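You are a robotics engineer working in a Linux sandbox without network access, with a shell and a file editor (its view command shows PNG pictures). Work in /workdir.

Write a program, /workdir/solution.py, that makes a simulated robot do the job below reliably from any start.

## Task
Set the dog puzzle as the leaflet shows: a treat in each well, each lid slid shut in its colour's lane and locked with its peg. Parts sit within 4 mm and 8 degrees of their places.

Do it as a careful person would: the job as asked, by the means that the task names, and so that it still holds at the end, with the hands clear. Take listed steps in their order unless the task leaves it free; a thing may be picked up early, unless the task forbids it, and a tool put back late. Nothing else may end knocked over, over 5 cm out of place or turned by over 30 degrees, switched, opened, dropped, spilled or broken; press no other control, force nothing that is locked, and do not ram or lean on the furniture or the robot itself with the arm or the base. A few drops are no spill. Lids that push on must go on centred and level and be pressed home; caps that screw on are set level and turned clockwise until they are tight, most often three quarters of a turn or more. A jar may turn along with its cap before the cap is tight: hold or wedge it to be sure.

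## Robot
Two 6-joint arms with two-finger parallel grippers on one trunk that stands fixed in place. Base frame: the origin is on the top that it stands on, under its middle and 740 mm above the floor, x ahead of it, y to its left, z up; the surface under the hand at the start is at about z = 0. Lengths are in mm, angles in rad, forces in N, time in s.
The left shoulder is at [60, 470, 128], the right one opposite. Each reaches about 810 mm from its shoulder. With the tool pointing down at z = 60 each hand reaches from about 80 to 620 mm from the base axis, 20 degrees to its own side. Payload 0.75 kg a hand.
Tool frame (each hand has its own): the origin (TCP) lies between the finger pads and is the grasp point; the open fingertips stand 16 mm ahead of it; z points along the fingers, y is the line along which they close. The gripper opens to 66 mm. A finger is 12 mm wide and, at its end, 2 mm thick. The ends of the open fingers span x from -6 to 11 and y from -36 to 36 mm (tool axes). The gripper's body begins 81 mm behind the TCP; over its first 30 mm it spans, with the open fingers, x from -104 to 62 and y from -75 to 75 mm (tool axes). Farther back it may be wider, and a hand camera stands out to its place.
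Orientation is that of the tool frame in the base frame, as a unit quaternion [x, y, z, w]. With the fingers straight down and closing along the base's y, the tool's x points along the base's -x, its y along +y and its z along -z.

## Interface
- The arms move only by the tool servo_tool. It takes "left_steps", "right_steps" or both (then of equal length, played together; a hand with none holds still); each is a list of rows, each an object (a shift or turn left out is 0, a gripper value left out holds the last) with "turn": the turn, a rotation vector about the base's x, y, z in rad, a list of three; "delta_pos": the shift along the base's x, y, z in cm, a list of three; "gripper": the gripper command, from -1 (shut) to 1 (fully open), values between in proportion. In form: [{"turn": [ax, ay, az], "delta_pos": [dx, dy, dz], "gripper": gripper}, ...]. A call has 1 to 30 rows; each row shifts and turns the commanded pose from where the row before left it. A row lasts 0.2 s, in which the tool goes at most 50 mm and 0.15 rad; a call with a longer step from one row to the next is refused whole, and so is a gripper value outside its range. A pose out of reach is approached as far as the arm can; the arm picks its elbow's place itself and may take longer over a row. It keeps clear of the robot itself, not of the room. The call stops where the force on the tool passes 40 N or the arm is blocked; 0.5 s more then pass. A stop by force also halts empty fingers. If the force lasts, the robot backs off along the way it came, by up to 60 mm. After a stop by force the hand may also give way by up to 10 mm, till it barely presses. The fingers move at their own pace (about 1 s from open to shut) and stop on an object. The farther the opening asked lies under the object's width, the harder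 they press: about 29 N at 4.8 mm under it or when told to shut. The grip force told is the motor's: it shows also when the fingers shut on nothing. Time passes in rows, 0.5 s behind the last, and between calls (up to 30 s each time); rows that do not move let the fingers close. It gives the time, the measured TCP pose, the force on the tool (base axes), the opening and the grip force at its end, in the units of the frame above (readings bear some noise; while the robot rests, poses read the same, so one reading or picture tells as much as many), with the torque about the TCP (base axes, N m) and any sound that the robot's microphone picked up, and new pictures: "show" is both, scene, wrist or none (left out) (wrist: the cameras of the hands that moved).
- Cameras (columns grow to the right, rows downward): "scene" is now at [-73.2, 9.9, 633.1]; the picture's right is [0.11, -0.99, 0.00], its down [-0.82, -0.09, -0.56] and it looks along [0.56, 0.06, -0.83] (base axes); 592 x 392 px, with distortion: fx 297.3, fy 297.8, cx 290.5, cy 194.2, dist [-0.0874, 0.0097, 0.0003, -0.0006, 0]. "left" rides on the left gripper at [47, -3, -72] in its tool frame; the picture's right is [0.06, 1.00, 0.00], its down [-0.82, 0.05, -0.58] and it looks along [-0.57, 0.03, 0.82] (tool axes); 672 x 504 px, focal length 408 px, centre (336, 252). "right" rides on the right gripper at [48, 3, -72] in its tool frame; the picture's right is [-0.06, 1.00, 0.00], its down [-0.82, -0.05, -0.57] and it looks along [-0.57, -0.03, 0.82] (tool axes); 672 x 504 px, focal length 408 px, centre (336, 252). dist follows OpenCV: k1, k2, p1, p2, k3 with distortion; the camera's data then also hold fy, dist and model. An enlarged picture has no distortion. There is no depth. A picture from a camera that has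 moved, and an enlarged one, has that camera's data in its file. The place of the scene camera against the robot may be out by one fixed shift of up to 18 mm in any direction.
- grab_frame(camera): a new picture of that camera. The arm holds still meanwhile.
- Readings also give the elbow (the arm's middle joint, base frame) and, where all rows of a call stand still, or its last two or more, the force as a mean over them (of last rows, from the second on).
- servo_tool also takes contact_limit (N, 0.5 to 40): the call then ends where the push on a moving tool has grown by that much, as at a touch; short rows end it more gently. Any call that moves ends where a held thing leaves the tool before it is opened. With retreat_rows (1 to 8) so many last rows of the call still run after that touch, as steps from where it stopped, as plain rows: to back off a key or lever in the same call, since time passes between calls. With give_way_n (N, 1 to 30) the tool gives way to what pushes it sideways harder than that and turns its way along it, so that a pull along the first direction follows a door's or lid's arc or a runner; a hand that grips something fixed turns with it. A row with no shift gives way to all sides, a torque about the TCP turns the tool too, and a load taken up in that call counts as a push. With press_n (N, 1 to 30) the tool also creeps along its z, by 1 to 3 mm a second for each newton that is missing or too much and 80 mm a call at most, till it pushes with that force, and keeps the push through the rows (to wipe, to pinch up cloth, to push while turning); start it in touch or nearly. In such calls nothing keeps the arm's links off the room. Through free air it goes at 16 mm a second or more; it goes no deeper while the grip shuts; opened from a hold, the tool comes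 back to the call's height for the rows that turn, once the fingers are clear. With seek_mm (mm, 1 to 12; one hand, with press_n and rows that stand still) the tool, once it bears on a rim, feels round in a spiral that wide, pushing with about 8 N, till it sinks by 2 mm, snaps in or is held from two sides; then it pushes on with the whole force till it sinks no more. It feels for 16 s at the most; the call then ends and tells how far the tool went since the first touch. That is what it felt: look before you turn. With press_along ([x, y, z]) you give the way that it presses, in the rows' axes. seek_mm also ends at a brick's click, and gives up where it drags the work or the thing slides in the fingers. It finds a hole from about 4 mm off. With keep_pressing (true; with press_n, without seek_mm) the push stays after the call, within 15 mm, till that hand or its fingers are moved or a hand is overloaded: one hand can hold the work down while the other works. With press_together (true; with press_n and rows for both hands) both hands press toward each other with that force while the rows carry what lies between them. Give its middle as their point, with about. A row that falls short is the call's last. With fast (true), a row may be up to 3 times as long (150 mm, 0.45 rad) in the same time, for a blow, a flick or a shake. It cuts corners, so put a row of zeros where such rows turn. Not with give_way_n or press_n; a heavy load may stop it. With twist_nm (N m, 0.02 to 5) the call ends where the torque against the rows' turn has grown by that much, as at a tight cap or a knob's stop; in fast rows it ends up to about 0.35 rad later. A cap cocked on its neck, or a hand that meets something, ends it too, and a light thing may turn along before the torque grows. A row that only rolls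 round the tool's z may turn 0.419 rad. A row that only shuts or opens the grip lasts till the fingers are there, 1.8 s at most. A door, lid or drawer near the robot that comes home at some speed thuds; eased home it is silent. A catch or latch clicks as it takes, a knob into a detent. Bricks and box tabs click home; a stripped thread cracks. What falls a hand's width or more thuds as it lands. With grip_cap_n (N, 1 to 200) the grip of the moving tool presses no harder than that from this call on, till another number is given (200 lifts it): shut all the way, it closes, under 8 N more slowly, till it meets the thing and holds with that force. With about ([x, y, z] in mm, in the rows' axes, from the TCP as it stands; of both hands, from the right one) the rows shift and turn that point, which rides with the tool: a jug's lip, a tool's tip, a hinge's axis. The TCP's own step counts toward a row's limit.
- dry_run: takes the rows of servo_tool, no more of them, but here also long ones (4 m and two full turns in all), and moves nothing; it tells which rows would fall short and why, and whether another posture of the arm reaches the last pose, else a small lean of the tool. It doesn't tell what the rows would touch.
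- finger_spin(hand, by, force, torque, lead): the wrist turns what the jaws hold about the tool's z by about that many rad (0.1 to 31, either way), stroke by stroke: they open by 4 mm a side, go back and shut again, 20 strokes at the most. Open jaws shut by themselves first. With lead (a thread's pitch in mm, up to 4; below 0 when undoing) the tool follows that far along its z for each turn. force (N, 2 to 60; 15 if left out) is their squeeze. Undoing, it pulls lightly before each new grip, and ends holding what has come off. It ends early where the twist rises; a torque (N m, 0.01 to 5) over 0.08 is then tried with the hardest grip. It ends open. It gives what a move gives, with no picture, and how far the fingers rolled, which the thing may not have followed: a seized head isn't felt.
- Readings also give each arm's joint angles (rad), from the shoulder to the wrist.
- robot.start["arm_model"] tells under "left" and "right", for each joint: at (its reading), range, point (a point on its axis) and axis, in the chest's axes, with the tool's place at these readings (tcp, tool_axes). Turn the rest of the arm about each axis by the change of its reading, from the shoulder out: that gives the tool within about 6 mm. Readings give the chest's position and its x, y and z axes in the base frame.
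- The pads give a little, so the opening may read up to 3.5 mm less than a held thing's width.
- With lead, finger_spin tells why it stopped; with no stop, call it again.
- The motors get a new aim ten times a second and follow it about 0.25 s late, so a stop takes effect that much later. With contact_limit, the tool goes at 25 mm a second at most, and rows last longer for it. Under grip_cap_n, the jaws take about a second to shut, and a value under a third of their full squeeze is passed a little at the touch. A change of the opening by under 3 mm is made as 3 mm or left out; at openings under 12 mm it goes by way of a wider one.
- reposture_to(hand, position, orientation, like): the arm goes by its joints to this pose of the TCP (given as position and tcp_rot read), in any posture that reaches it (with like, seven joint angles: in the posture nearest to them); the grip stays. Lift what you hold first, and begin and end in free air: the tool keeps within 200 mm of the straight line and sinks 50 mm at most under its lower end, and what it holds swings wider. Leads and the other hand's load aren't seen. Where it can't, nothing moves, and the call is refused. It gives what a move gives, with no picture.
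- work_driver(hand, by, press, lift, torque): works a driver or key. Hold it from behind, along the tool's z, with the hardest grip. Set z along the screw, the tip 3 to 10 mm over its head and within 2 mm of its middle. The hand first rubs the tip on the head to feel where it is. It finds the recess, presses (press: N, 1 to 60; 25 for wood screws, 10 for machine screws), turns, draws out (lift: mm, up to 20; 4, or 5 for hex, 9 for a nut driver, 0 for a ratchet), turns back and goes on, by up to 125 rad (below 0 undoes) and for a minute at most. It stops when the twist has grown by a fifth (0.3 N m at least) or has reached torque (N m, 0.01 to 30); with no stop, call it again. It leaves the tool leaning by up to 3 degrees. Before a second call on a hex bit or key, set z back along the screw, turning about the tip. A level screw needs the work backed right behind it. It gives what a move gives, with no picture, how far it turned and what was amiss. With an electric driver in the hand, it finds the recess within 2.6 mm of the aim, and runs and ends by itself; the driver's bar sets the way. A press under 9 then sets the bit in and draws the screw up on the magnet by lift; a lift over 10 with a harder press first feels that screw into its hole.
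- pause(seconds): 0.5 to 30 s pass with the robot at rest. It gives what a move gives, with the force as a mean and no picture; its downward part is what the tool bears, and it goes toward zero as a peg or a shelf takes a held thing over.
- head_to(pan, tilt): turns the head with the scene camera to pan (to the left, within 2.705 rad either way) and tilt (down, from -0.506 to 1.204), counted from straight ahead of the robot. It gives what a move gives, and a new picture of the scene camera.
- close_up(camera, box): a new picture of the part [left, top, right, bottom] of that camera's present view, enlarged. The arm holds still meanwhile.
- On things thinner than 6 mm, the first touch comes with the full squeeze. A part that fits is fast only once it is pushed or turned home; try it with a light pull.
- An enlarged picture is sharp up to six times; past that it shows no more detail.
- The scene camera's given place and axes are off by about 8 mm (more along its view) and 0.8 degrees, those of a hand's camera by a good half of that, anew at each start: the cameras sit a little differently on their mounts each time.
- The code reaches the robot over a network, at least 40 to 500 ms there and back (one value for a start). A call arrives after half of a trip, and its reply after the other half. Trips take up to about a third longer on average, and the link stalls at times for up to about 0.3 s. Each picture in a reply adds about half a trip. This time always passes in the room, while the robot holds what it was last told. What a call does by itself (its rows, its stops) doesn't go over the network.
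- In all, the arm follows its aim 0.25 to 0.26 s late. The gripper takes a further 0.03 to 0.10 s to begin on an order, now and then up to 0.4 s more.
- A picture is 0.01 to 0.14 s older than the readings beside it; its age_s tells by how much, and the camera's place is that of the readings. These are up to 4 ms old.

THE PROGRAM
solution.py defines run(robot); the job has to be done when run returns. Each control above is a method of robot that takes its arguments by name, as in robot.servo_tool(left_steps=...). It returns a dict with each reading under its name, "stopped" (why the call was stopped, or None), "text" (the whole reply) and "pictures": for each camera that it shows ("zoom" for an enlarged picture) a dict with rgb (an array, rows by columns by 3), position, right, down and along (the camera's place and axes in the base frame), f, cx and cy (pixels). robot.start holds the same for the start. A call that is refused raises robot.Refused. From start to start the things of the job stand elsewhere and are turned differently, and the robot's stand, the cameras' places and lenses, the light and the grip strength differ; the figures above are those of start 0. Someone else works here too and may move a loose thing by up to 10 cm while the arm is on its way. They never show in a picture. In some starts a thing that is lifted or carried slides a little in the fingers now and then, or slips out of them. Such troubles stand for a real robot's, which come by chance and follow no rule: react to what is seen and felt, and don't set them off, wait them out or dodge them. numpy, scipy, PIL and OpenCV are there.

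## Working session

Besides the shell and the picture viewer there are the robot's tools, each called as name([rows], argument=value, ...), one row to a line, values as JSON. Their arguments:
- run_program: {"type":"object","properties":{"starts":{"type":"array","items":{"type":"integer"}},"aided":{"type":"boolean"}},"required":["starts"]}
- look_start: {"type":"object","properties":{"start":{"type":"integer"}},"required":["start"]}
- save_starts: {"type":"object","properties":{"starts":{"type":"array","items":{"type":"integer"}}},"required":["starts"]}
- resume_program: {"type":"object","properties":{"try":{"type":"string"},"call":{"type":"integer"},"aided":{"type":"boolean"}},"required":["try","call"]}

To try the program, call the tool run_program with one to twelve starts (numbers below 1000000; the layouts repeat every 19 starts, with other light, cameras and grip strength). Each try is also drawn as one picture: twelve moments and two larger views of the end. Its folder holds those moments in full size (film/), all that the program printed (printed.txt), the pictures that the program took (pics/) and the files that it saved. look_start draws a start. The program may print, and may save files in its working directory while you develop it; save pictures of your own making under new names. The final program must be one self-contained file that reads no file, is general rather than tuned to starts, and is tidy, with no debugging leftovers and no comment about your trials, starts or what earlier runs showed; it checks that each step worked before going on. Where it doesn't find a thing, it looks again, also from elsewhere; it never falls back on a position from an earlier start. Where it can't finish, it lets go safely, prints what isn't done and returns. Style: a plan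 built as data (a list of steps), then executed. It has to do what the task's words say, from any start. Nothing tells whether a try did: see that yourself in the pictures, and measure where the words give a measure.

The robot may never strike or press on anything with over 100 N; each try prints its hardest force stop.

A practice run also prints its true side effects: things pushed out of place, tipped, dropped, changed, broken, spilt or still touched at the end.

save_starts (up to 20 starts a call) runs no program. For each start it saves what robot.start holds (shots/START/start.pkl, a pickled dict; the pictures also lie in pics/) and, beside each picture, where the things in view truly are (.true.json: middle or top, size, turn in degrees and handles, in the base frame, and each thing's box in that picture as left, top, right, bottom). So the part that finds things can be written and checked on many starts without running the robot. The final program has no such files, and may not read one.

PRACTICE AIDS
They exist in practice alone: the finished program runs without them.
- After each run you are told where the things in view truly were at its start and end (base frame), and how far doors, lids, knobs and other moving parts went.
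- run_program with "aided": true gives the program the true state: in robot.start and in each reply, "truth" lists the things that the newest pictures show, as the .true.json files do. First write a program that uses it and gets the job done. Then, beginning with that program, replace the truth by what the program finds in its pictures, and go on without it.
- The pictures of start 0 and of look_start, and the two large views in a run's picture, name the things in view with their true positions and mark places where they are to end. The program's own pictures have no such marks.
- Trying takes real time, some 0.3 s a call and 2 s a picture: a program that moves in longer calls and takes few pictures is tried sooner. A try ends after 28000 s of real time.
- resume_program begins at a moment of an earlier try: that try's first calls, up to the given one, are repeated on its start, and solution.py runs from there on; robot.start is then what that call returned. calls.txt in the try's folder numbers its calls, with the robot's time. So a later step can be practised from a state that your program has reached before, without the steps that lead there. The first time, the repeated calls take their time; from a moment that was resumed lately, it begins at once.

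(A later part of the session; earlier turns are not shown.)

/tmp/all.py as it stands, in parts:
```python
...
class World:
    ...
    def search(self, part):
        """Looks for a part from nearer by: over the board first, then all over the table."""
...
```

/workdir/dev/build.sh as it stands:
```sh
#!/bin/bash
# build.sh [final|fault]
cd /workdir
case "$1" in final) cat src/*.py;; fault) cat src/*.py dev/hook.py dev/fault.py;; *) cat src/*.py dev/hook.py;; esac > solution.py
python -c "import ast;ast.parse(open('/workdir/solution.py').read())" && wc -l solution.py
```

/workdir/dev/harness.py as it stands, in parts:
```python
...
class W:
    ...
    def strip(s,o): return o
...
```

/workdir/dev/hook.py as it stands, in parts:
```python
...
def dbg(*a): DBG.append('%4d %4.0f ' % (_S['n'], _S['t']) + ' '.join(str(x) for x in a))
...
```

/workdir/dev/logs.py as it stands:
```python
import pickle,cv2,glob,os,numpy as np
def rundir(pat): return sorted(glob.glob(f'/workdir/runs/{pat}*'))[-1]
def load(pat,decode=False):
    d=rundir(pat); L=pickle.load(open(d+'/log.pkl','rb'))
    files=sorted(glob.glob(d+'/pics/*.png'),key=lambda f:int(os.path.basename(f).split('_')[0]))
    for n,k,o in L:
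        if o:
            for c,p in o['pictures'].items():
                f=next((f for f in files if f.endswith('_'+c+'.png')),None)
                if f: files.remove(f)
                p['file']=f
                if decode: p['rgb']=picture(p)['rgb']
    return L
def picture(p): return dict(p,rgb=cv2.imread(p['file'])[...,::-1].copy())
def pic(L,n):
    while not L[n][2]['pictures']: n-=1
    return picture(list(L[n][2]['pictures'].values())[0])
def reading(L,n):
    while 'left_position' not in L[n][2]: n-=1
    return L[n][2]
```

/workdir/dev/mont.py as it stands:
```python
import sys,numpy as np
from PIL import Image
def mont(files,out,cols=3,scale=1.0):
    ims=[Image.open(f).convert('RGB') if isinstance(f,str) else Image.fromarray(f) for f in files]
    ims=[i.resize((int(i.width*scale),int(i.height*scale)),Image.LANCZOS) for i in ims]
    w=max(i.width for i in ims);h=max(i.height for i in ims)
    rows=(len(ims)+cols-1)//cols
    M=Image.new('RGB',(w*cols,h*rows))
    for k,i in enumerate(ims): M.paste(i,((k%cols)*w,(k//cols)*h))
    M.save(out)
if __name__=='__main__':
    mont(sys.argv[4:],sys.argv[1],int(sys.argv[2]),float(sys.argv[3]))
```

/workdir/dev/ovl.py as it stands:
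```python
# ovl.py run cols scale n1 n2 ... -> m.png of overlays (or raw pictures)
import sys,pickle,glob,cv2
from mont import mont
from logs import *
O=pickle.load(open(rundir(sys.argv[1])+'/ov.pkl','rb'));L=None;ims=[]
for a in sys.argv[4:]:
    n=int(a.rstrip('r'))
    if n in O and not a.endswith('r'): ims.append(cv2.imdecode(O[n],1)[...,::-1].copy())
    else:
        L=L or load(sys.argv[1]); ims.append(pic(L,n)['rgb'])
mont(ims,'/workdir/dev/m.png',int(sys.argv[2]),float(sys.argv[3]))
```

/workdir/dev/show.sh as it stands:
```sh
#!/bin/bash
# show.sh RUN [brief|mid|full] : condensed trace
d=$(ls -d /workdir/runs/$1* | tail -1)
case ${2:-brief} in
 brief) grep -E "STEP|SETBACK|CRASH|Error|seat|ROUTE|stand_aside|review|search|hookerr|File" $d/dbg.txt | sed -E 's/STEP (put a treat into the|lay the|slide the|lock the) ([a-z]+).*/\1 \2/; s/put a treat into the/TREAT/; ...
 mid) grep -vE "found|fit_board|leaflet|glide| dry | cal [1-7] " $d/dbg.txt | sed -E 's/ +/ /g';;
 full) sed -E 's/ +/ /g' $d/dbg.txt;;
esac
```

run_program(starts=[121,123,134,122,127,113,119,120,124,125,126,128])

```text
start 121: the program ran to its end; ended at 1094 s after 661 calls; force stops 0; side effects: none; picture: runs/021_start121/film.png
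truly, at the start (base frame, mm): dog puzzle board middle [358.0, 104.0, 21.0], turned 176.0 degrees; dog treat middle [265.0, -191.0, 12.0], turned -87.0 degrees; red sliding lid middle [396.0, 451.0, 16.0], turned 11.0 degrees; round peg middle [517.0, -146.0, 26.0], turned 109.0 degrees; dog treat middle [269.0, -251.0, 12.0], turned -87.0 degrees; blue sliding lid middle [173.0, 313.0, 16.0], turned -21.0 degrees; square peg middle [124.0, 223.0, 26.0], turned 174.0 degrees; dog treat middle [325.0, -188.0, 12.0], turned -87.0 degrees; yellow sliding lid middle [220.0, 445.0, 16.0], turned 75.0 degrees; six-sided peg middle [430.0, -57.0, 26.0], turned 84.0 degrees; dog treat middle [328.0, -248.0, 12.0], turned -87.0 degrees; green sliding lid middle [578.0, 324.0, 16.0], turned -27.0 degrees; oval peg middle [320.0, -58.0, 26.0], turned 147.0 degrees; treat dish middle [297.0, -220.0, 4.0], turned -87.0 degrees; leaflet middle [653.0, 39.0, 133.0], turned -91.0 degrees
truly, at the end (base frame, mm): dog puzzle board middle [358.0, 104.0, 21.0], turned 176.0 degrees; red sliding lid middle [466.0, 46.0, 46.0], turned -4.0 degrees; round peg middle [470.0, 97.0, 36.0], turned 180.0 degrees; blue sliding lid middle [393.0, 51.0, 46.0], turned -4.0 degrees; square peg middle [395.0, 103.0, 36.0], turned 86.0 degrees; yellow sliding lid middle [318.0, 56.0, 46.0], turned 176.0 degrees; six-sided peg middle [321.0, 107.0, 36.0], turned 116.0 degrees; green sliding lid middle [243.0, 62.0, 46.0], turned 176.0 degrees; oval peg middle [246.0, 113.0, 36.0], turned -4.0 degrees; treat dish middle [297.0, -219.0, 4.0], turned -87.0 degrees
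The puzzle is set.

start 123: the program ran to its end; ended at 1098 s after 642 calls; force stops 0; side effects: none; picture: runs/021_start123/film.png
truly, at the start (base frame, mm): dog puzzle board middle [361.0, -124.0, 21.0], turned -179.0 degrees; dog treat middle [363.0, -334.0, 12.0], turned -99.0 degrees; red sliding lid middle [359.0, 201.0, 16.0], turned 98.0 degrees; round peg middle [132.0, -110.0, 26.0], turned -86.0 degrees; dog treat middle [353.0, -393.0, 12.0], turned -99.0 degrees; blue sliding lid middle [579.0, 169.0, 16.0], turned -101.0 degrees; square peg middle [345.0, 97.0, 26.0], turned -111.0 degrees; dog treat middle [422.0, -344.0, 12.0], turned -99.0 degrees; yellow sliding lid middle [467.0, 46.0, 16.0], turned -72.0 degrees; six-sided peg middle [238.0, -332.0, 26.0], turned 112.0 degrees; dog treat middle [412.0, -403.0, 12.0], turned -99.0 degrees; green sliding lid middle [253.0, 82.0, 16.0], turned -126.0 degrees; oval peg middle [307.0, 291.0, 26.0], turned 6.0 degrees; treat dish middle [388.0, -368.0, 4.0], turned -99.0 degrees; leaflet middle [664.0, -125.0, 133.0], turned -88.0 degrees
truly, at the end (base frame, mm): dog puzzle board middle [361.0, -124.0, 21.0], turned -179.0 degrees; red sliding lid middle [475.0, -172.0, 46.0], turned 1.0 degrees; round peg middle [474.0, -120.0, 36.0], turned -144.0 degrees; dog treat middle [325.0, -174.0, 18.0], turned -54.0 degrees; blue sliding lid middle [400.0, -174.0, 46.0], turned -179.0 degrees; square peg middle [398.0, -123.0, 36.0], turned -89.0 degrees; dog treat middle [399.0, -172.0, 18.0], turned 171.0 degrees; yellow sliding lid middle [325.0, -175.0, 46.0], turned 1.0 degrees; six-sided peg middle [323.0, -124.0, 36.0], turned -59.0 degrees; dog treat middle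 [249.0, -175.0, 18.0], turned 172.0 degrees; green sliding lid middle [250.0, -177.0, 46.0], turned 1.0 degrees; oval peg middle [248.0, -126.0, 36.0], turned 1.0 degrees; treat dish middle [388.0, -368.0, 4.0], turned -99.0 degrees
While trying to lay the blue lid into its lane: the blue lid is not where it was.
The puzzle is set.

start 134: the program ran to its end; ended at 1158 s after 642 calls; force stops 0; side effects: none; picture: runs/021_start134/film.png
truly, at the start (base frame, mm): dog puzzle board middle [325.0, 127.0, 21.0], turned -89.0 degrees; dog treat middle [333.0, -144.0, 12.0], turned -59.0 degrees; red sliding lid middle [207.0, 349.0, 16.0], turned 61.0 degrees; round peg middle [148.0, -213.0, 26.0], turned 40.0 degrees; dog treat middle [364.0, -196.0, 12.0], turned -59.0 degrees; blue sliding lid middle [384.0, 376.0, 16.0], turned -124.0 degrees; square peg middle [311.0, 399.0, 26.0], turned 78.0 degrees; dog treat middle [385.0, -113.0, 12.0], turned -59.0 degrees; yellow sliding lid middle [133.0, 172.0, 16.0], turned 20.0 degrees; six-sided peg middle [436.0, -288.0, 26.0], turned 102.0 degrees; dog treat middle [415.0, -165.0, 12.0], turned -59.0 degrees; green sliding lid middle [439.0, 488.0, 16.0], turned -81.0 degrees; oval peg middle [217.0, 528.0, 26.0], turned 107.0 degrees; treat dish middle [374.0, -155.0, 4.0], turned -59.0 degrees; leaflet middle [569.0, 204.0, 133.0], turned -96.0 degrees
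truly, at the end (base frame, mm): dog puzzle board middle [325.0, 127.0, 21.0], turned -89.0 degrees; red sliding lid middle [372.0, 241.0, 46.0], turned -89.0 degrees; round peg middle [321.0, 240.0, 36.0], turned 131.0 degrees; blue sliding lid middle [374.0, 166.0, 46.0], turned 91.0 degrees; square peg middle [322.0, 164.0, 36.0], turned -178.0 degrees; yellow sliding lid middle [376.0, 92.0, 46.0], turned 91.0 degrees; six-sided peg middle [324.0, 90.0, 36.0], turned -89.0 degrees; green sliding lid middle [378.0, 15.0, 46.0], turned 91.0 degrees; oval peg middle [327.0, 15.0, 36.0], turned -89.0 degrees; leaflet middle [569.0, 204.0, 133.0], turned -96.0 degrees; treat dish middle [374.0, -155.0, 4.0], turned -59.0 degrees
The puzzle is set.

start 122: the program ran to its end; ended at 940 s after 575 calls; force stops 0; side effects: none; picture: runs/021_start122/film.png
truly, at the start (base frame, mm): dog puzzle board middle [347.0, -80.0, 21.0], turned 15.0 degrees; dog treat middle [344.0, -338.0, 12.0], turned -81.0 degrees; red sliding lid middle [374.0, 366.0, 16.0], turned -41.0 degrees; round peg middle [119.0, -220.0, 26.0], turned 95.0 degrees; dog treat middle [354.0, -397.0, 12.0], turned -81.0 degrees; blue sliding lid middle [435.0, 178.0, 16.0], turned -69.0 degrees; square peg middle [85.0, 164.0, 26.0], turned -120.0 degrees; dog treat middle [404.0, -329.0, 12.0], turned -81.0 degrees; yellow sliding lid middle [190.0, 148.0, 16.0], turned -158.0 degrees; six-sided peg middle [123.0, -44.0, 26.0], turned -174.0 degrees; dog treat middle [413.0, -388.0, 12.0], turned -81.0 degrees; green sliding lid middle [313.0, 123.0, 16.0], turned 7.0 degrees; oval peg middle [392.0, 250.0, 26.0], turned 61.0 degrees; treat dish middle [379.0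, -363.0, 4.0], turned -81.0 degrees; leaflet middle [667.0, -62.0, 133.0], turned -88.0 degrees
truly, at the end (base frame, mm): dog puzzle board middle [347.0, -81.0, 21.0], turned 15.0 degrees; dog treat middle [301.0, -43.0, 18.0], turned -153.0 degrees; red sliding lid middle [225.0, -61.0, 46.0], turned 15.0 degrees; round peg middle [238.0, -110.0, 36.0], turned -115.0 degrees; dog treat middle [443.0, -6.0, 18.0], turned -83.0 degrees; blue sliding lid middle [298.0, -42.0, 46.0], turned 15.0 degrees; square peg middle [311.0, -90.0, 36.0], turned 15.0 degrees; dog treat middle [226.0, -62.0, 18.0], turned 144.0 degrees; yellow sliding lid middle [370.0, -23.0, 46.0], turned -165.0 degrees; six-sided peg middle [383.0, -73.0, 36.0], turned -45.0 degrees; dog treat middle [370.0, -25.0, 18.0], turned -85.0 degrees; green sliding lid middle [442.0, -4.0, 46.0], turned 15.0 degrees; oval peg middle [456.0, -54.0, 36.0], turned -165.0 degrees; treat dish middle [379.0, -363.0, 4.0], turned -81.0 degrees
The puzzle is set.

start 127: the program ran to its end; ended at 1000 s after 587 calls; force stops 0; side effects: none; picture: runs/021_start127/film.png
truly, at the start (base frame, mm): dog puzzle board middle [320.0, -99.0, 21.0], turned 8.0 degrees; dog treat middle [385.0, -311.0, 12.0], turned -92.0 degrees; red sliding lid middle [240.0, 117.0, 16.0], turned -47.0 degrees; round peg middle [289.0, -359.0, 26.0], turned -25.0 degrees; dog treat middle [383.0, -371.0, 12.0], turned -92.0 degrees; blue sliding lid middle [399.0, 163.0, 16.0], turned -29.0 degrees; square peg middle [80.0, 26.0, 26.0], turned -20.0 degrees; dog treat middle [445.0, -313.0, 12.0], turned -92.0 degrees; yellow sliding lid middle [293.0, 395.0, 16.0], turned -86.0 degrees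; six-sided peg middle [520.0, -275.0, 26.0], turned -178.0 degrees; dog treat middle [443.0, -373.0, 12.0], turned -92.0 degrees; green sliding lid middle [149.0, 315.0, 16.0], turned 64.0 degrees; oval peg middle [406.0, 81.0, 26.0], turned -127.0 degrees; treat dish middle [414.0, -342.0, 4.0], turned -92.0 degrees; leaflet middle [653.0, -127.0, 133.0], turned -92.0 degrees
truly, at the end (base frame, mm): dog puzzle board middle [320.0, -99.0, 21.0], turned 8.0 degrees; dog treat middle [202.0, -69.0, 18.0], turned -37.0 degrees; red sliding lid middle [201.0, -66.0, 46.0], turned -172.0 degrees; round peg middle [209.0, -117.0, 36.0], turned -77.0 degrees; dog treat middle [351.0, -48.0, 18.0], turned -50.0 degrees; blue sliding lid middle [275.0, -56.0, 46.0], turned 8.0 degrees; square peg middle [283.0, -105.0, 36.0], turned 98.0 degrees; dog treat middle [277.0, -57.0, 18.0], turned -20.0 degrees; yellow sliding lid middle [350.0, -45.0, 46.0], turned -172.0 degrees; six-sided peg middle [357.0, -95.0, 36.0], turned 128.0 degrees; dog treat middle [424.0, -36.0, 18.0], turned -97.0 degrees; green sliding lid middle [424.0, -34.0, 46.0], turned 8.0 degrees; oval peg middle [431.0, -84.0, 36.0], turned -171.0 degrees; treat dish middle [414.0, -342.0, 4.0], turned -92.0 degrees
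The puzzle is set.

start 113: the program ran to its end; ended at 940 s after 577 calls; force stops 0; side effects: none; picture: runs/021_start113/film.png
truly, at the start (base frame, mm): dog puzzle board middle [268.0, 47.0, 21.0], turned 22.0 degrees; dog treat middle [325.0, -173.0, 12.0], turned -94.0 degrees; red sliding lid middle [368.0, 291.0, 16.0], turned -143.0 degrees; round peg middle [469.0, -221.0, 26.0], turned -168.0 degrees; dog treat middle [321.0, -233.0, 12.0], turned -94.0 degrees; blue sliding lid middle [232.0, 351.0, 16.0], turned 131.0 degrees; square peg middle [40.0, 153.0, 26.0], turned -108.0 degrees; dog treat middle [385.0, -177.0, 12.0], turned -94.0 degrees; yellow sliding lid middle [353.0, 406.0, 16.0], turned -37.0 degrees; six-sided peg middle [144.0, -319.0, 26.0], turned -10.0 degrees; dog treat middle [381.0, -237.0, 12.0], turned -94.0 degrees; green sliding lid middle [486.0, 335.0, 16.0], turned -151.0 degrees; oval peg middle [274.0, 258.0, 26.0], turned 75.0 degrees; treat dish middle [353.0, -205.0, 4.0], turned -94.0 degrees; leaflet middle [618.0, 28.0, 133.0], turned -92.0 degrees
truly, at the end (base frame, mm): dog puzzle board middle [268.0, 47.0, 21.0], turned 22.0 degrees; dog treat middle [145.0, 49.0, 18.0], turned -165.0 degrees; red sliding lid middle [145.0, 51.0, 46.0], turned -158.0 degrees; round peg middle [165.0, 3.0, 36.0], turned 151.0 degrees; dog treat middle [284.0, 106.0, 18.0], turned -148.0 degrees; blue sliding lid middle [215.0, 79.0, 46.0], turned 22.0 degrees; square peg middle [233.0, 32.0, 36.0], turned -158.0 degrees; dog treat middle [215.0, 77.0, 18.0], turned -100.0 degrees; yellow sliding lid middle [284.0, 107.0, 46.0], turned 22.0 degrees; six-sided peg middle [303.0, 60.0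, 36.0], turned -158.0 degrees; dog treat middle [353.0, 133.0, 18.0], turned -148.0 degrees; green sliding lid middle [353.0, 135.0, 46.0], turned 22.0 degrees; oval peg middle [373.0, 89.0, 36.0], turned 21.0 degrees; treat dish middle [353.0, -205.0, 4.0], turned -94.0 degrees
The puzzle is set.

start 119: the program ran to its end; ended at 948 s after 597 calls; force stops 0; side effects: none; picture: runs/021_start119/film.png
truly, at the start (base frame, mm): dog puzzle board middle [244.0, -10.0, 21.0], turned -90.0 degrees; dog treat middle [329.0, -245.0, 12.0], turned -116.0 degrees; red sliding lid middle [152.0, 361.0, 16.0], turned -171.0 degrees; round peg middle [383.0, -108.0, 26.0], turned 158.0 degrees; dog treat middle [303.0, -299.0, 12.0], turned -116.0 degrees; blue sliding lid middle [-65.0, 173.0, 16.0], turned 6.0 degrees; square peg middle [157.0, 191.0, 26.0], turned -110.0 degrees; dog treat middle [383.0, -272.0, 12.0], turned -116.0 degrees; yellow sliding lid middle [262.0, 261.0, 16.0], turned -33.0 degrees; six-sided peg middle [97.0, -43.0, 26.0], turned -79.0 degrees; dog treat middle [357.0, -326.0, 12.0], turned -116.0 degrees; green sliding lid middle [55.0, 94.0, 16.0], turned 66.0 degrees; oval peg middle [414.0, 149.0, 26.0], turned 157.0 degrees; leaflet middle [554.0, -101.0, 133.0], turned -91.0 degrees; treat dish middle [343.0, -285.0, 4.0], turned -116.0 degrees
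truly, at the end (base frame, mm): dog puzzle board middle [244.0, -10.0, 21.0], turned -90.0 degrees; dog treat middle [293.0, 103.0, 18.0], turned 34.0 degrees; red sliding lid middle [294.0, 102.0, 46.0], turned -90.0 degrees; round peg middle [243.0, 102.0, 36.0], turned -173.0 degrees; dog treat middle [292.0, 27.0, 18.0], turned -55.0 degrees; blue sliding lid middle [294.0, 26.0, 46.0], turned -90.0 degrees; square peg middle [243.0, 28.0, 36.0], turned 90.0 degrees; dog treat middle [292.0, -47.0, 18.0], turned 62.0 degrees; yellow sliding lid middle [294.0, -48.0, 46.0], turned -90.0 degrees; six-sided peg middle [243.0, -48.0, 36.0], turned -91.0 degrees; green sliding lid middle [294.0, -123.0, 46.0], turned 90.0 degrees; oval peg middle [244.0, -123.0, 36.0], turned 90.0 degrees; treat dish middle [343.0, -285.0, 4.0], turned -116.0 degrees; leaflet middle [554.0, -101.0, 133.0], turned -91.0 degrees
While trying to put a treat into the green lane's well: the dog treat is not where it was.
The puzzle is set.

start 120: the program ran to its end; ended at 1159 s after 622 calls; force stops 0; side effects: none; picture: runs/021_start120/film.png
truly, at the start (base frame, mm): dog puzzle board middle [294.0, -10.0, 21.0], turned -90.0 degrees; dog treat middle [201.0, -269.0, 12.0], turned -80.0 degrees; red sliding lid middle [364.0, 205.0, 16.0], turned -47.0 degrees; round peg middle [433.0, 47.0, 26.0], turned -77.0 degrees; dog treat middle [212.0, -328.0, 12.0], turned -80.0 degrees; blue sliding lid middle [337.0, 303.0, 16.0], turned -162.0 degrees; square peg middle [152.0, 28.0, 26.0], turned -94.0 degrees; dog treat middle [260.0, -259.0, 12.0], turned -80.0 degrees; yellow sliding lid middle [213.0, 244.0, 16.0], turned -45.0 degrees; six-sided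 peg middle [119.0, -294.0, 26.0], turned -102.0 degrees; dog treat middle [271.0, -318.0, 12.0], turned -80.0 degrees; green sliding lid middle [233.0, 374.0, 16.0], turned -65.0 degrees; oval peg middle [139.0, 174.0, 26.0], turned 15.0 degrees; treat dish middle [236.0, -294.0, 4.0], turned -80.0 degrees; leaflet middle [594.0, -30.0, 133.0], turned -90.0 degrees
truly, at the end (base frame, mm): dog puzzle board middle [294.0, -10.0, 21.0], turned -90.0 degrees; red sliding lid middle [344.0, 103.0, 46.0], turned -90.0 degrees; round peg middle [293.0, 102.0, 36.0], turned -84.0 degrees; blue sliding lid middle [344.0, 28.0, 46.0], turned 90.0 degrees; square peg middle [293.0, 28.0, 36.0], turned 0.0 degrees; yellow sliding lid middle [344.0, -48.0, 46.0], turned -90.0 degrees; six-sided peg middle [293.0, -47.0, 36.0], turned -150.0 degrees; green sliding lid middle [344.0, -123.0, 46.0], turned 90.0 degrees; oval peg middle [293.0, -123.0, 36.0], turned -90.0 degrees; treat dish middle [236.0, -294.0, 4.0], turned -80.0 degrees
The puzzle is set.

start 124: the program ran to its end; ended at 932 s after 566 calls; force stops 0; side effects: none; picture: runs/021_start124/film.png
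truly, at the start (base frame, mm): dog puzzle board middle [310.0, -34.0, 21.0], turned -89.0 degrees; dog treat middle [281.0, -303.0, 12.0], turned -81.0 degrees; red sliding lid middle [280.0, 184.0, 16.0], turned 4.0 degrees; round peg middle [189.0, -290.0, 26.0], turned -18.0 degrees; dog treat middle [290.0, -362.0, 12.0], turned -81.0 degrees; blue sliding lid middle [-13.0, 257.0, 16.0], turned 8.0 degrees; square peg middle [441.0, 137.0, 26.0], turned -80.0 degrees; dog treat middle [340.0, -294.0, 12.0], turned -81.0 degrees; yellow sliding lid middle [445.0, 261.0, 16.0], turned -77.0 degrees; six-sided peg middle [476.0, -142.0, 26.0], turned 167.0 degrees; dog treat middle [350.0, -353.0, 12.0], turned -81.0 degrees; green sliding lid middle [138.0, 94.0, 16.0], turned -77.0 degrees; oval peg middle [442.0, 26.0, 26.0], turned -70.0 degrees; treat dish middle [315.0, -328.0, 4.0], turned -81.0 degrees; leaflet middle [615.0, 17.0, 133.0], turned -88.0 degrees
truly, at the end (base frame, mm): dog puzzle board middle [310.0, -34.0, 21.0], turned -89.0 degrees; red sliding lid middle [359.0, 79.0, 46.0], turned 91.0 degrees; round peg middle [308.0, 78.0, 36.0], turned 117.0 degrees; blue sliding lid middle [360.0, 3.0, 46.0], turned -89.0 degrees; square peg middle [309.0, 3.0, 36.0], turned -90.0 degrees; yellow sliding lid middle [360.0, -71.0, 46.0], turned -89.0 degrees; six-sided peg middle [309.0, -72.0, 36.0], turned 151.0 degrees; green sliding lid middle [361.0, -146.0, 46.0], turned -89.0 degrees; oval peg middle [311.0, -146.0, 36.0], turned -89.0 degrees; treat dish middle [315.0, -328.0, 4.0], turned -81.0 degrees
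The puzzle is set.

start 125: the program ran to its end; ended at 937 s after 578 calls; force stops 0; side effects: none; picture: runs/021_start125/film.png
truly, at the start (base frame, mm): dog puzzle board middle [360.0, -49.0, 21.0], turned -88.0 degrees; dog treat middle [354.0, -341.0, 12.0], turned -85.0 degrees; red sliding lid middle [116.0, -17.0, 16.0], turned 48.0 degrees; round peg middle [270.0, -376.0, 26.0], turned -54.0 degrees; dog treat middle [360.0, -400.0, 12.0], turned -85.0 degrees; blue sliding lid middle [291.0, 211.0, 16.0], turned 61.0 degrees; square peg middle [216.0, 76.0, 26.0], turned -104.0 degrees; dog treat middle [414.0, -335.0, 12.0], turned -85.0 degrees; yellow sliding lid middle [147.0, 296.0, 16.0], turned 68.0 degrees; six-sided peg middle [520.0, -304.0, 26.0], turned 81.0 degrees; dog treat middle [419.0, -395.0, 12.0], turned -85.0 degrees; green sliding lid middle [501.0, -28.0, 16.0], turned 6.0 degrees; oval peg middle [174.0, -169.0, 26.0], turned 143.0 degrees; treat dish middle [387.0, -368.0, 4.0], turned -85.0 degrees; leaflet middle [662.0, -70.0, 133.0], turned -86.0 degrees
truly, at the end (base frame, mm): dog puzzle board middle [360.0, -49.0, 21.0], turned -88.0 degrees; red sliding lid middle [406.0, 64.0, 46.0], turned -88.0 degrees; round peg middle [355.0, 63.0, 36.0], turned 111.0 degrees; blue sliding lid middle [409.0, -10.0, 46.0], turned -88.0 degrees; square peg middle [357.0, -12.0, 36.0], turned -178.0 degrees; yellow sliding lid middle [411.0, -85.0, 46.0], turned -88.0 degrees; six-sided peg middle [360.0, -86.0, 36.0], turned -28.0 degrees; green sliding lid middle [414.0, -159.0, 46.0], turned -88.0 degrees; oval peg middle [363.0, -162.0, 36.0], turned -87.0 degrees; treat dish middle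 [387.0, -368.0, 4.0], turned -85.0 degrees
The puzzle is set.

start 126: the program ran to its end; ended at 847 s after 505 calls; force stops 0; side effects: none; picture: runs/021_start126/film.png
truly, at the start (base frame, mm): dog puzzle board middle [172.0, 13.0, 21.0], turned 91.0 degrees; dog treat middle [301.0, -215.0, 12.0], turned -118.0 degrees; red sliding lid middle [368.0, 35.0, 16.0], turned -94.0 degrees; round peg middle [415.0, -116.0, 26.0], turned -133.0 degrees; dog treat middle [273.0, -268.0, 12.0], turned -118.0 degrees; blue sliding lid middle [130.0, 301.0, 16.0], turned -85.0 degrees; square peg middle [437.0, 180.0, 26.0], turned -43.0 degrees; dog treat middle [354.0, -243.0, 12.0], turned -118.0 degrees; yellow sliding lid middle [428.0, 350.0, 16.0], turned -24.0 degrees; six-sided peg middle [481.0, -251.0, 26.0], turned 34.0 degrees; dog treat middle [326.0, -296.0, 12.0], turned -118.0 degrees; green sliding lid middle [332.0, 203.0, 16.0], turned -88.0 degrees; oval peg middle [309.0, 326.0, 26.0], turned -115.0 degrees; treat dish middle [313.0, -256.0, 4.0], turned -118.0 degrees; leaflet middle [668.0, 12.0, 133.0], turned -89.0 degrees
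truly, at the end (base frame, mm): dog puzzle board middle [172.0, 13.0, 21.0], turned 91.0 degrees; dog treat middle [127.0, -101.0, 18.0], turned -83.0 degrees; red sliding lid middle [123.0, -99.0, 46.0], turned -89.0 degrees; round peg middle [174.0, -100.0, 36.0], turned -131.0 degrees; blue sliding lid middle [122.0, -26.0, 46.0], turned 91.0 degrees; square peg middle [173.0, -24.0, 36.0], turned -89.0 degrees; yellow sliding lid middle [121.0, 50.0, 46.0], turned 91.0 degrees; six-sided peg middle [172.0, 50.0, 36.0], turned 151.0 degrees; green sliding lid middle [120.0, 125.0, 46.0], turned -89.0 degrees; oval peg middle [171.0, 126.0, 36.0], turned -89.0 degrees; treat dish middle [313.0, -256.0, 4.0], turned -118.0 degrees
The puzzle is set.

start 128: the program ran to its end; ended at 1001 s after 628 calls; force stops 0; side effects: none; picture: runs/021_start128/film.png
truly, at the start (base frame, mm): dog puzzle board middle [323.0, -36.0, 21.0], turned -94.0 degrees; dog treat middle [246.0, -295.0, 12.0], turned -91.0 degrees; red sliding lid middle [510.0, 284.0, 16.0], turned 174.0 degrees; round peg middle [184.0, -137.0, 26.0], turned -77.0 degrees; dog treat middle [245.0, -355.0, 12.0], turned -91.0 degrees; blue sliding lid middle [116.0, 32.0, 16.0], turned 33.0 degrees; square peg middle [401.0, 217.0, 26.0], turned -69.0 degrees; dog treat middle [306.0, -296.0, 12.0], turned -91.0 degrees; yellow sliding lid middle [503.0, 82.0, 16.0], turned -34.0 degrees; six-sided peg middle [512.0, -143.0, 26.0], turned -156.0 degrees; dog treat middle [305.0, -356.0, 12.0], turned -91.0 degrees; green sliding lid middle [412.0, 366.0, 16.0], turned 98.0 degrees; oval peg middle [313.0, 178.0, 26.0], turned 63.0 degrees; treat dish middle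 [276.0, -326.0, 4.0], turned -91.0 degrees; leaflet middle [658.0, -31.0, 133.0], turned -91.0 degrees
truly, at the end (base frame, mm): dog puzzle board middle [323.0, -36.0, 21.0], turned -94.0 degrees; dog treat middle [373.0, -4.0, 18.0], turned -68.0 degrees; red sliding lid middle [381.0, 72.0, 46.0], turned 86.0 degrees; round peg middle [331.0, 77.0, 36.0], turned -82.0 degrees; dog treat middle [362.0, -153.0, 18.0], turned -32.0 degrees; blue sliding lid middle [376.0, -2.0, 46.0], turned -94.0 degrees; square peg middle [324.0, 1.0, 36.0], turned -5.0 degrees; yellow sliding lid middle [370.0, -78.0, 46.0], turned -94.0 degrees; six-sided peg middle [318.0, -73.0, 36.0], turned -34.0 degrees; dog treat middle [368.0, -77.0, 18.0], turned 9.0 degrees; green sliding lid middle [364.0, -152.0, 46.0], turned -95.0 degrees; oval peg middle [313.0, -147.0, 36.0], turned 86.0 degrees; treat dish middle [276.0, -326.0, 4.0], turned -91.0 degrees
While trying to lay the blue lid into its lane: the blue lid is not where it was.
The puzzle is set.
```

```bash
cd /workdir/dev; python rep.py 021 2>&1 | grep -v "weak  board" | cut -c1-150 | head -50; for r in 119 123 128; do echo "== $r"; grep -B5 -A12 SETBACK ../runs/021_start$r/dbg.txt | grep -vE "glide|fit_board|leaflet" | sed -E 's/ +/ /g' | cut -c1-120 | grep -vE "found (red|yellow|green|blue peg)"| head -14; done
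```

```text
== 021_start113 treats [] cals 8 chi 18.4 maxF 17
== 021_start119 treats [] cals 8 chi 14.1 maxF 19
   151 SETBACK set_part the dog treat is not where it was
== 021_start120 treats [] cals 8 chi 15.7 maxF 20
   441 entry retry lock the red lid with its peg
== 021_start121 treats [] cals 8 chi 11.1 maxF 19
== 021_start122 treats [] cals 8 chi 22.8 maxF 18
   114 weak put a treat into the y load 66/101 69/101 pad (-0.7 -0.1 10.3) lean -9.4 side 0.4 (382.0 -31.0 82.1) h-0.6 t1.6
== 021_start123 treats [] cals 8 chi 17.2 maxF 19
   266 SETBACK set_part the blue lid is not where it was
== 021_start124 treats [] cals 8 chi 20.3 maxF 20
== 021_start125 treats [] cals 8 chi 28.5 maxF 20
   468 entry retry lock the blue lid with its peg
== 021_start126 treats [] cals 8 chi 16.6 maxF 18
   370 entry retry lock the red lid with its peg
== 021_start127 treats [] cals 8 chi 14.1 maxF 19
== 021_start128 treats [] cals 8 chi 26.7 maxF 22
   231 SETBACK set_part the blue lid is not where it was
== 021_start134 treats [] cals 8 chi 18.3 maxF 20
== 119
 148 258 board 326/350 236/398 150/236 (244.9 -11.7 0.1) h-90.0 t0.1
 148 258 part 80/124 82/124 seat (37.1 48.3 10.1) h-0.7 t0.1 
 148 258 STEP put a treat into the green lane's well
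 148 258 plan right lean -0 span 345
 151 267 part 50/103 52/104 None
 151 267 SETBACK set_part the dog treat is not where it was
 151 267 recover
 154 273 scene board (245.2 -11.2 0.0) h-90.1 t0.0
 155 275 found dog treat (361.8 -330.0 0.0) h0.0 t0.0
 155 275 found blue lid (-62.9 171.2 0.0) h0.0 t0.0
== 123
 260 481 part 140/160 138/160 (129.2 -2.0 -1.8) h-0.2 t0.0
 261 481 dry every row is in reach
 261 481 plan right lean -0 span 483
 266 488 part 0/142 None
 266 488 SETBACK set_part the blue lid is not where it was
 266 488 recover
 271 499 scene board (356.5 -124.2 0.0) h-178.5 t0.0
 272 502 found blue lid (189.3 20.7 0.0) h15.0 t0.0
== 128
 225 372 part 103/107 103/107 (116.2 33.8 1.0) h32.9 t0.0
 226 372 dry every row is in reach
 226 372 plan left lean -0 span 450
 231 378 part 0/131 None
 231 378 SETBACK set_part the blue lid is not where it was
 231 378 recover
 236 388 scene board (322.4 -33.0 0.0) h-94.4 t0.0
 237 390 found blue lid (166.9 35.3 0.0) h30.0 t0.0
```

```bash
cd /workdir/dev; ./show.sh 021_start119 mid | awk '$1>=155 && $1<=175' | cut -c1-130 | head; python ovl.py 021_start119 2 0.8 151 151r; cat > t19.py <<'EOF'
import glob,re,numpy as np
M={'loose treat':[],'seat treat':[],'loose other':[],'seat lid':[],'seat peg':[]}
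for d in sorted(glob.glob('/workdir/runs/0[12][901]_start1??')):
    step=''
    for l in open(d+'/dbg.txt'):
        if 'STEP' in l: step=l
        if l[9:].strip().startswith('review'): step='review'
        if l[9:].strip().startswith('part '):
            m=max([int(a)/(int(b)+5) for a,b in re.findall(r'(\d+)/(\d+)',l)],default=0)
            if 'treat' in step: k='seat treat' if 'seat' in l else 'loose treat'
            elif 'seat' in l: k='seat peg' if float(re.search(r'seat \(\S+ \S+ (\S+)\)',l)[1])<25 else 'seat lid'
            else: k='loose other'
            M[k].append((round(m,2),d[-3:],l.split()[0]))
for k,v in M.items(): print(k,len(v),sorted(v)[:9],'median',np.median([x[0] for x in v]))
EOF
python t19.py
```

```text
 155 275 STEP put a treat into the green lane's well
 155 275 plan right lean -0 span 346
 157 281 part 73/110 72/110 (358.4 -328.4 -0.2) h-0.4 t0.0
 157 281 plan right lean -0 span 344
 162 287 part 132/160 132/160 (357.3 -327.0 5.1) h2.5 t0.0
 166 293 grip 0.0 -> 24.6 4.9
 168 295 load 99/105 102/104 pad (-0.3 0.5 11.3) lean 0.7 side -0.2 (359.0 -326.1 82.0) h-0.4 t0.6
 168 295 insert
 170 302 load 95/105 95/105 pad (-0.2 0.4 11.2) lean 0.8 side -0.2 (296.6 -127.7 84.4) h149.2 t3.1
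 170 302 board 293/311 176/208 172/234 (244.6 -11.7 -0.1) h-90.1 t0.0
loose treat 362 [(0.48, '119', '151'), (0.56, '115', '207'), (0.59, '115', '202'), (0.6, '104', '119'), (0.62, '102', '215'), (0.62, '125', '150'), (0.63, '119', '157'), (0.69, '112', '88'), (0.72, '112', '93')] median 0.92
seat treat 120 [(0.44, '102', '271'), (0.44, '111', '204'), (0.45, '122', '151'), (0.46, '100', '93'), (0.46, '120', '175'), (0.46, '120', '87'), (0.47, '114', '180'), (0.47, '116', '186'), (0.47, '118', '212')] median 0.615
loose other 581 [(0.0, '108', '200'), (0.0, '111', '212'), (0.0, '123', '266'), (0.0, '128', '231'), (0.67, '122', '340'), (0.74, '106', '230'), (0.74, '123', '361'), (0.75, '108', '212'), (0.76, '108', '207')] median 0.95
seat lid 489 [(0.58, '121', '648'), (0.58, '122', '559'), (0.59, '110', '618'), (0.59, '111', '598'), (0.6, '111', '579'), (0.64, '116', '526'), (0.65, '125', '562'), (0.65, '126', '286'), (0.67, '112', '624')] median 0.89
seat peg 249 [(0.72, '108', '602'), (0.72, '117', '611'), (0.73, '120', '620'), (0.73, '124', '564'), (0.74, '104', '639'), (0.74, '121', '660'), (0.76, '119', '573'), (0.77, '108', '598'), (0.77, '122', '572')] median 0.91
```

View /workdir/dev/m.png

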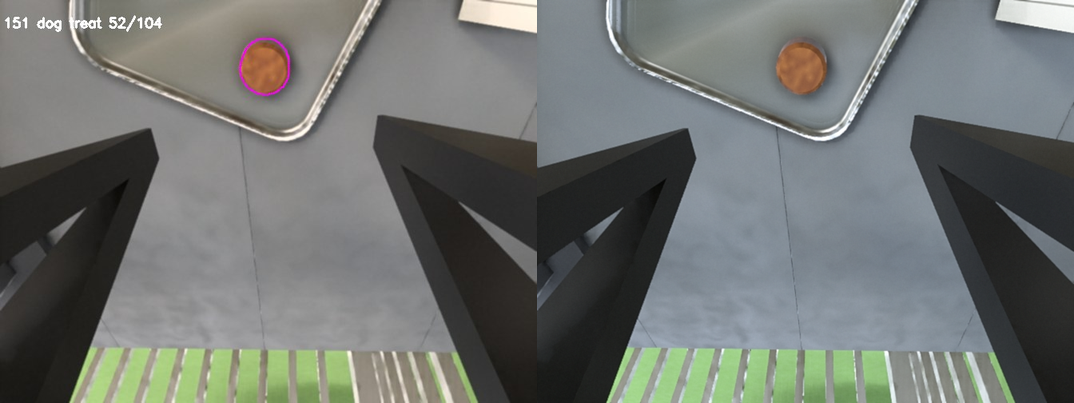

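```bash
cd /workdir; cat dev/fault.py; dev/build.sh fault
```

```text
# ---- practice-only: drop held parts on purpose
_DROPS = {'left': dict(treat=2, lid=3, peg=3)}
_init0 = Job.__init__
def _init(j, robot, plan):
    _init0(j, robot, plan); _S['job'] = j; _S['rng'] = np.random.default_rng(int(abs(robot.start['left_position'][0] * 10 + robot.start['right_position'][1] * 1000)))
Job.__init__ = _init
_play0 = Arm.play
def _play(arm, path, opening=None, **options):
    load, rng = _S['job'].load(), _S['rng']
    if load and load.arm is arm and opening is None and len(path) > 3 and _DROPS['left'][load.shape.kind] > 0 and load.troubles + getattr(load, 'drops', 0) < 1 and rng.random() < (0.3 if len(path) > 9 else 0.1):
        rows = arm.rows(path); k = int(rng.integers(1, min(len(rows), 26)))
        rows = rows[:k + 3]; rows[k]['gripper'] = float(2 * (arm.opening + 10) / WIDE_OPEN - 1)
        _DROPS['left'][load.shape.kind] -= 1; load.drops = 1
        arm.robot.servo_tool(**{arm.side + '_steps': rows})
        arm.reply = arm.robot.servo_tool(**{arm.side + '_steps': [{'gripper': -1.0}]})
        dbg('SETBACK FAULT drop', load.shape, _f(arm.pose[:3, 3], 0)); arm.slack = np.zeros(6)
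        raise Setback('practice drop')
    return _play0(arm, path, opening, **options)
Arm.play = _play
2073 solution.py
```

run_program(starts=[43,45,47,50], aided=true)

```text
start 43: the program ran to its end; ended at 1355 s after 739 calls; force stops 0; side effects: none; picture: runs/022_start43/film.png
truly, at the start (base frame, mm): dog puzzle board middle [244.0, -10.0, 21.0], turned -90.0 degrees; dog treat middle [329.0, -245.0, 12.0], turned -116.0 degrees; red sliding lid middle [152.0, 361.0, 16.0], turned -171.0 degrees; round peg middle [383.0, -108.0, 26.0], turned 158.0 degrees; dog treat middle [303.0, -299.0, 12.0], turned -116.0 degrees; blue sliding lid middle [-65.0, 173.0, 16.0], turned 6.0 degrees; square peg middle [157.0, 191.0, 26.0], turned -110.0 degrees; dog treat middle [383.0, -272.0, 12.0], turned -116.0 degrees; yellow sliding lid middle [262.0, 261.0, 16.0], turned -33.0 degrees; six-sided peg middle [97.0, -43.0, 26.0], turned -79.0 degrees; dog treat middle [357.0, -326.0, 12.0], turned -116.0 degrees; green sliding lid middle [55.0, 94.0, 16.0], turned 66.0 degrees; oval peg middle [414.0, 149.0, 26.0], turned 157.0 degrees; leaflet middle [554.0, -101.0, 133.0], turned -91.0 degrees; treat dish middle [343.0, -285.0, 4.0], turned -116.0 degrees
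truly, at the end (base frame, mm): dog puzzle board middle [245.0, -10.0, 21.0], turned -91.0 degrees; red sliding lid middle [296.0, 103.0, 46.0], turned -91.0 degrees; round peg middle [246.0, 102.0, 36.0], turned 165.0 degrees; blue sliding lid middle [295.0, 26.0, 46.0], turned -90.0 degrees; square peg middle [244.0, 27.0, 36.0], turned -1.0 degrees; yellow sliding lid middle [295.0, -49.0, 46.0], turned -91.0 degrees; six-sided peg middle [244.0, -47.0, 36.0], turned -91.0 degrees; green sliding lid middle [294.0, -124.0, 46.0], turned 89.0 degrees; oval peg middle [243.0, -123.0, 36.0], turned 89.0 degrees; treat dish middle [343.0, -285.0, 4.0], turned -116.0 degrees; leaflet middle [554.0, -101.0, 133.0], turned -91.0 degrees
While trying to put a treat into the red lane's well: practice drop.
While trying to put a treat into the blue lane's well: practice drop.
While trying to lock the red lid with its peg: practice drop.
While trying to lock the red lid with its peg: the red peg is not where it was.
While trying to lock the red lid with its peg: the red peg is not where it was.
While trying to lock the red lid with its peg: the red peg is not where it was.
While trying to lock the blue lid with its peg: practice drop.
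While trying to lock the green lid with its peg: practice drop.
The puzzle is set.

start 45: the program ran to its end; ended at 1457 s after 834 calls; force stops 0; side effects: none; picture: runs/022_start45/film.png
truly, at the start (base frame, mm): dog puzzle board middle [358.0, 104.0, 21.0], turned 176.0 degrees; dog treat middle [265.0, -191.0, 12.0], turned -87.0 degrees; red sliding lid middle [396.0, 451.0, 16.0], turned 11.0 degrees; round peg middle [517.0, -146.0, 26.0], turned 109.0 degrees; dog treat middle [269.0, -251.0, 12.0], turned -87.0 degrees; blue sliding lid middle [173.0, 313.0, 16.0], turned -21.0 degrees; square peg middle [124.0, 223.0, 26.0], turned 174.0 degrees; dog treat middle [325.0, -188.0, 12.0], turned -87.0 degrees; yellow sliding lid middle [220.0, 445.0, 16.0], turned 75.0 degrees; six-sided peg middle [430.0, -57.0, 26.0], turned 84.0 degrees; dog treat middle [328.0, -248.0, 12.0], turned -87.0 degrees; green sliding lid middle [578.0, 324.0, 16.0], turned -27.0 degrees; oval peg middle [320.0, -58.0, 26.0], turned 147.0 degrees; treat dish middle [297.0, -220.0, 4.0], turned -87.0 degrees; leaflet middle [653.0, 39.0, 133.0], turned -91.0 degrees
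truly, at the end (base frame, mm): dog puzzle board middle [358.0, 104.0, 21.0], turned 176.0 degrees; red sliding lid middle [466.0, 46.0, 46.0], turned -4.0 degrees; round peg middle [471.0, 97.0, 36.0], turned -96.0 degrees; blue sliding lid middle [392.0, 52.0, 46.0], turned 177.0 degrees; square peg middle [396.0, 102.0, 36.0], turned -4.0 degrees; yellow sliding lid middle [318.0, 56.0, 46.0], turned -4.0 degrees; six-sided peg middle [320.0, 107.0, 36.0], turned 115.0 degrees; green sliding lid middle [242.0, 62.0, 46.0], turned 176.0 degrees; oval peg middle [246.0, 112.0, 36.0], turned -4.0 degrees; treat dish middle [297.0, -220.0, 4.0], turned -87.0 degrees
While trying to put a treat into the red lane's well: practice drop.
While trying to put a treat into the yellow lane's well: practice drop.
While trying to lay the red lid into its lane: practice drop.
While trying to lay the red lid into its lane: the red lid is not where it was.
While trying to lay the blue lid into its lane: practice drop.
While trying to lay the yellow lid into its lane: practice drop.
While trying to lock the red lid with its peg: practice drop.
While trying to lock the red lid with its peg: no hand can take the red peg where it lies.
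While trying to lock the blue lid with its peg: practice drop.
While trying to lock the green lid with its peg: practice drop.
The puzzle is set.

start 47: the program ran to its end; ended at 1435 s after 787 calls; force stops 0; side effects: none; picture: runs/022_start47/film.png
truly, at the start (base frame, mm): dog puzzle board middle [361.0, -124.0, 21.0], turned -179.0 degrees; dog treat middle [363.0, -334.0, 12.0], turned -99.0 degrees; red sliding lid middle [359.0, 201.0, 16.0], turned 98.0 degrees; round peg middle [132.0, -110.0, 26.0], turned -86.0 degrees; dog treat middle [353.0, -393.0, 12.0], turned -99.0 degrees; blue sliding lid middle [579.0, 169.0, 16.0], turned -101.0 degrees; square peg middle [345.0, 97.0, 26.0], turned -111.0 degrees; dog treat middle [422.0, -344.0, 12.0], turned -99.0 degrees; yellow sliding lid middle [467.0, 46.0, 16.0], turned -72.0 degrees; six-sided peg middle [238.0, -332.0, 26.0], turned 112.0 degrees; dog treat middle [412.0, -403.0, 12.0], turned -99.0 degrees; green sliding lid middle [253.0, 82.0, 16.0], turned -126.0 degrees; oval peg middle [307.0, 291.0, 26.0], turned 6.0 degrees; treat dish middle [388.0, -368.0, 4.0], turned -99.0 degrees; leaflet middle [664.0, -125.0, 133.0], turned -88.0 degrees
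truly, at the end (base frame, mm): dog puzzle board middle [361.0, -124.0, 21.0], turned -179.0 degrees; red sliding lid middle [476.0, -172.0, 46.0], turned 1.0 degrees; round peg middle [473.0, -121.0, 36.0], turned 135.0 degrees; blue sliding lid middle [400.0, -174.0, 46.0], turned -179.0 degrees; square peg middle [399.0, -123.0, 36.0], turned -89.0 degrees; yellow sliding lid middle [325.0, -175.0, 46.0], turned -179.0 degrees; six-sided peg middle [324.0, -124.0, 36.0], turned -179.0 degrees; green sliding lid middle [249.0, -177.0, 46.0], turned 1.0 degrees; oval peg middle [249.0, -125.0, 36.0], turned 1.0 degrees; treat dish middle [388.0, -369.0, 4.0], turned -99.0 degrees
While trying to put a treat into the red lane's well: practice drop.
While trying to put a treat into the red lane's well: the dog treat is not where it was.
While trying to put a treat into the blue lane's well: practice drop.
While trying to lay the yellow lid into its lane: practice drop.
While trying to lock the red lid with its peg: practice drop.
While trying to lock the yellow lid with its peg: practice drop.
While trying to lock the green lid with its peg: practice drop.
The puzzle is set.

start 50: the program ran to its end; ended at 1274 s after 725 calls; force stops 0; side effects: none; picture: runs/022_start50/film.png
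truly, at the start (base frame, mm): dog puzzle board middle [172.0, 13.0, 21.0], turned 91.0 degrees; dog treat middle [301.0, -215.0, 12.0], turned -118.0 degrees; red sliding lid middle [368.0, 35.0, 16.0], turned -94.0 degrees; round peg middle [415.0, -116.0, 26.0], turned -133.0 degrees; dog treat middle [273.0, -268.0, 12.0], turned -118.0 degrees; blue sliding lid middle [130.0, 301.0, 16.0], turned -85.0 degrees; square peg middle [437.0, 180.0, 26.0], turned -43.0 degrees; dog treat middle [354.0, -243.0, 12.0], turned -118.0 degrees; yellow sliding lid middle [428.0, 350.0, 16.0], turned -24.0 degrees; six-sided peg middle [481.0, -251.0, 26.0], turned 34.0 degrees; dog treat middle [326.0, -296.0, 12.0], turned -118.0 degrees; green sliding lid middle [332.0, 203.0, 16.0], turned -88.0 degrees; oval peg middle [309.0, 326.0, 26.0], turned -115.0 degrees; treat dish middle [313.0, -256.0, 4.0], turned -118.0 degrees; leaflet middle [668.0, 12.0, 133.0], turned -89.0 degrees
truly, at the end (base frame, mm): dog puzzle board middle [171.0, 13.0, 21.0], turned 91.0 degrees; red sliding lid middle [123.0, -99.0, 46.0], turned -89.0 degrees; round peg middle [174.0, -99.0, 36.0], turned 140.0 degrees; blue sliding lid middle [122.0, -26.0, 46.0], turned 91.0 degrees; square peg middle [173.0, -25.0, 36.0], turned 1.0 degrees; yellow sliding lid middle [121.0, 49.0, 46.0], turned -89.0 degrees; six-sided peg middle [171.0, 51.0, 36.0], turned 92.0 degrees; green sliding lid middle [120.0, 125.0, 46.0], turned 91.0 degrees; oval peg middle [170.0, 126.0, 36.0], turned -89.0 degrees; treat dish middle [313.0, -256.0, 4.0], turned -118.0 degrees
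While trying to put a treat into the red lane's well: practice drop.
While trying to put a treat into the red lane's well: no hand can take the dog treat where it lies.
While trying to put a treat into the red lane's well: practice drop.
While trying to put a treat into the green lane's well: there is no room to stand the dog treat up.
While trying to lay the red lid into its lane: the red lid is not where it was.
While trying to lay the yellow lid into its lane: practice drop.
While trying to lay the green lid into its lane: practice drop.
While trying to lock the red lid with its peg: practice drop.
While trying to lock the blue lid with its peg: practice drop.
While trying to lock the yellow lid with its peg: practice drop.
While trying to check the red lid: the board is not where it was.
The puzzle is set.
```

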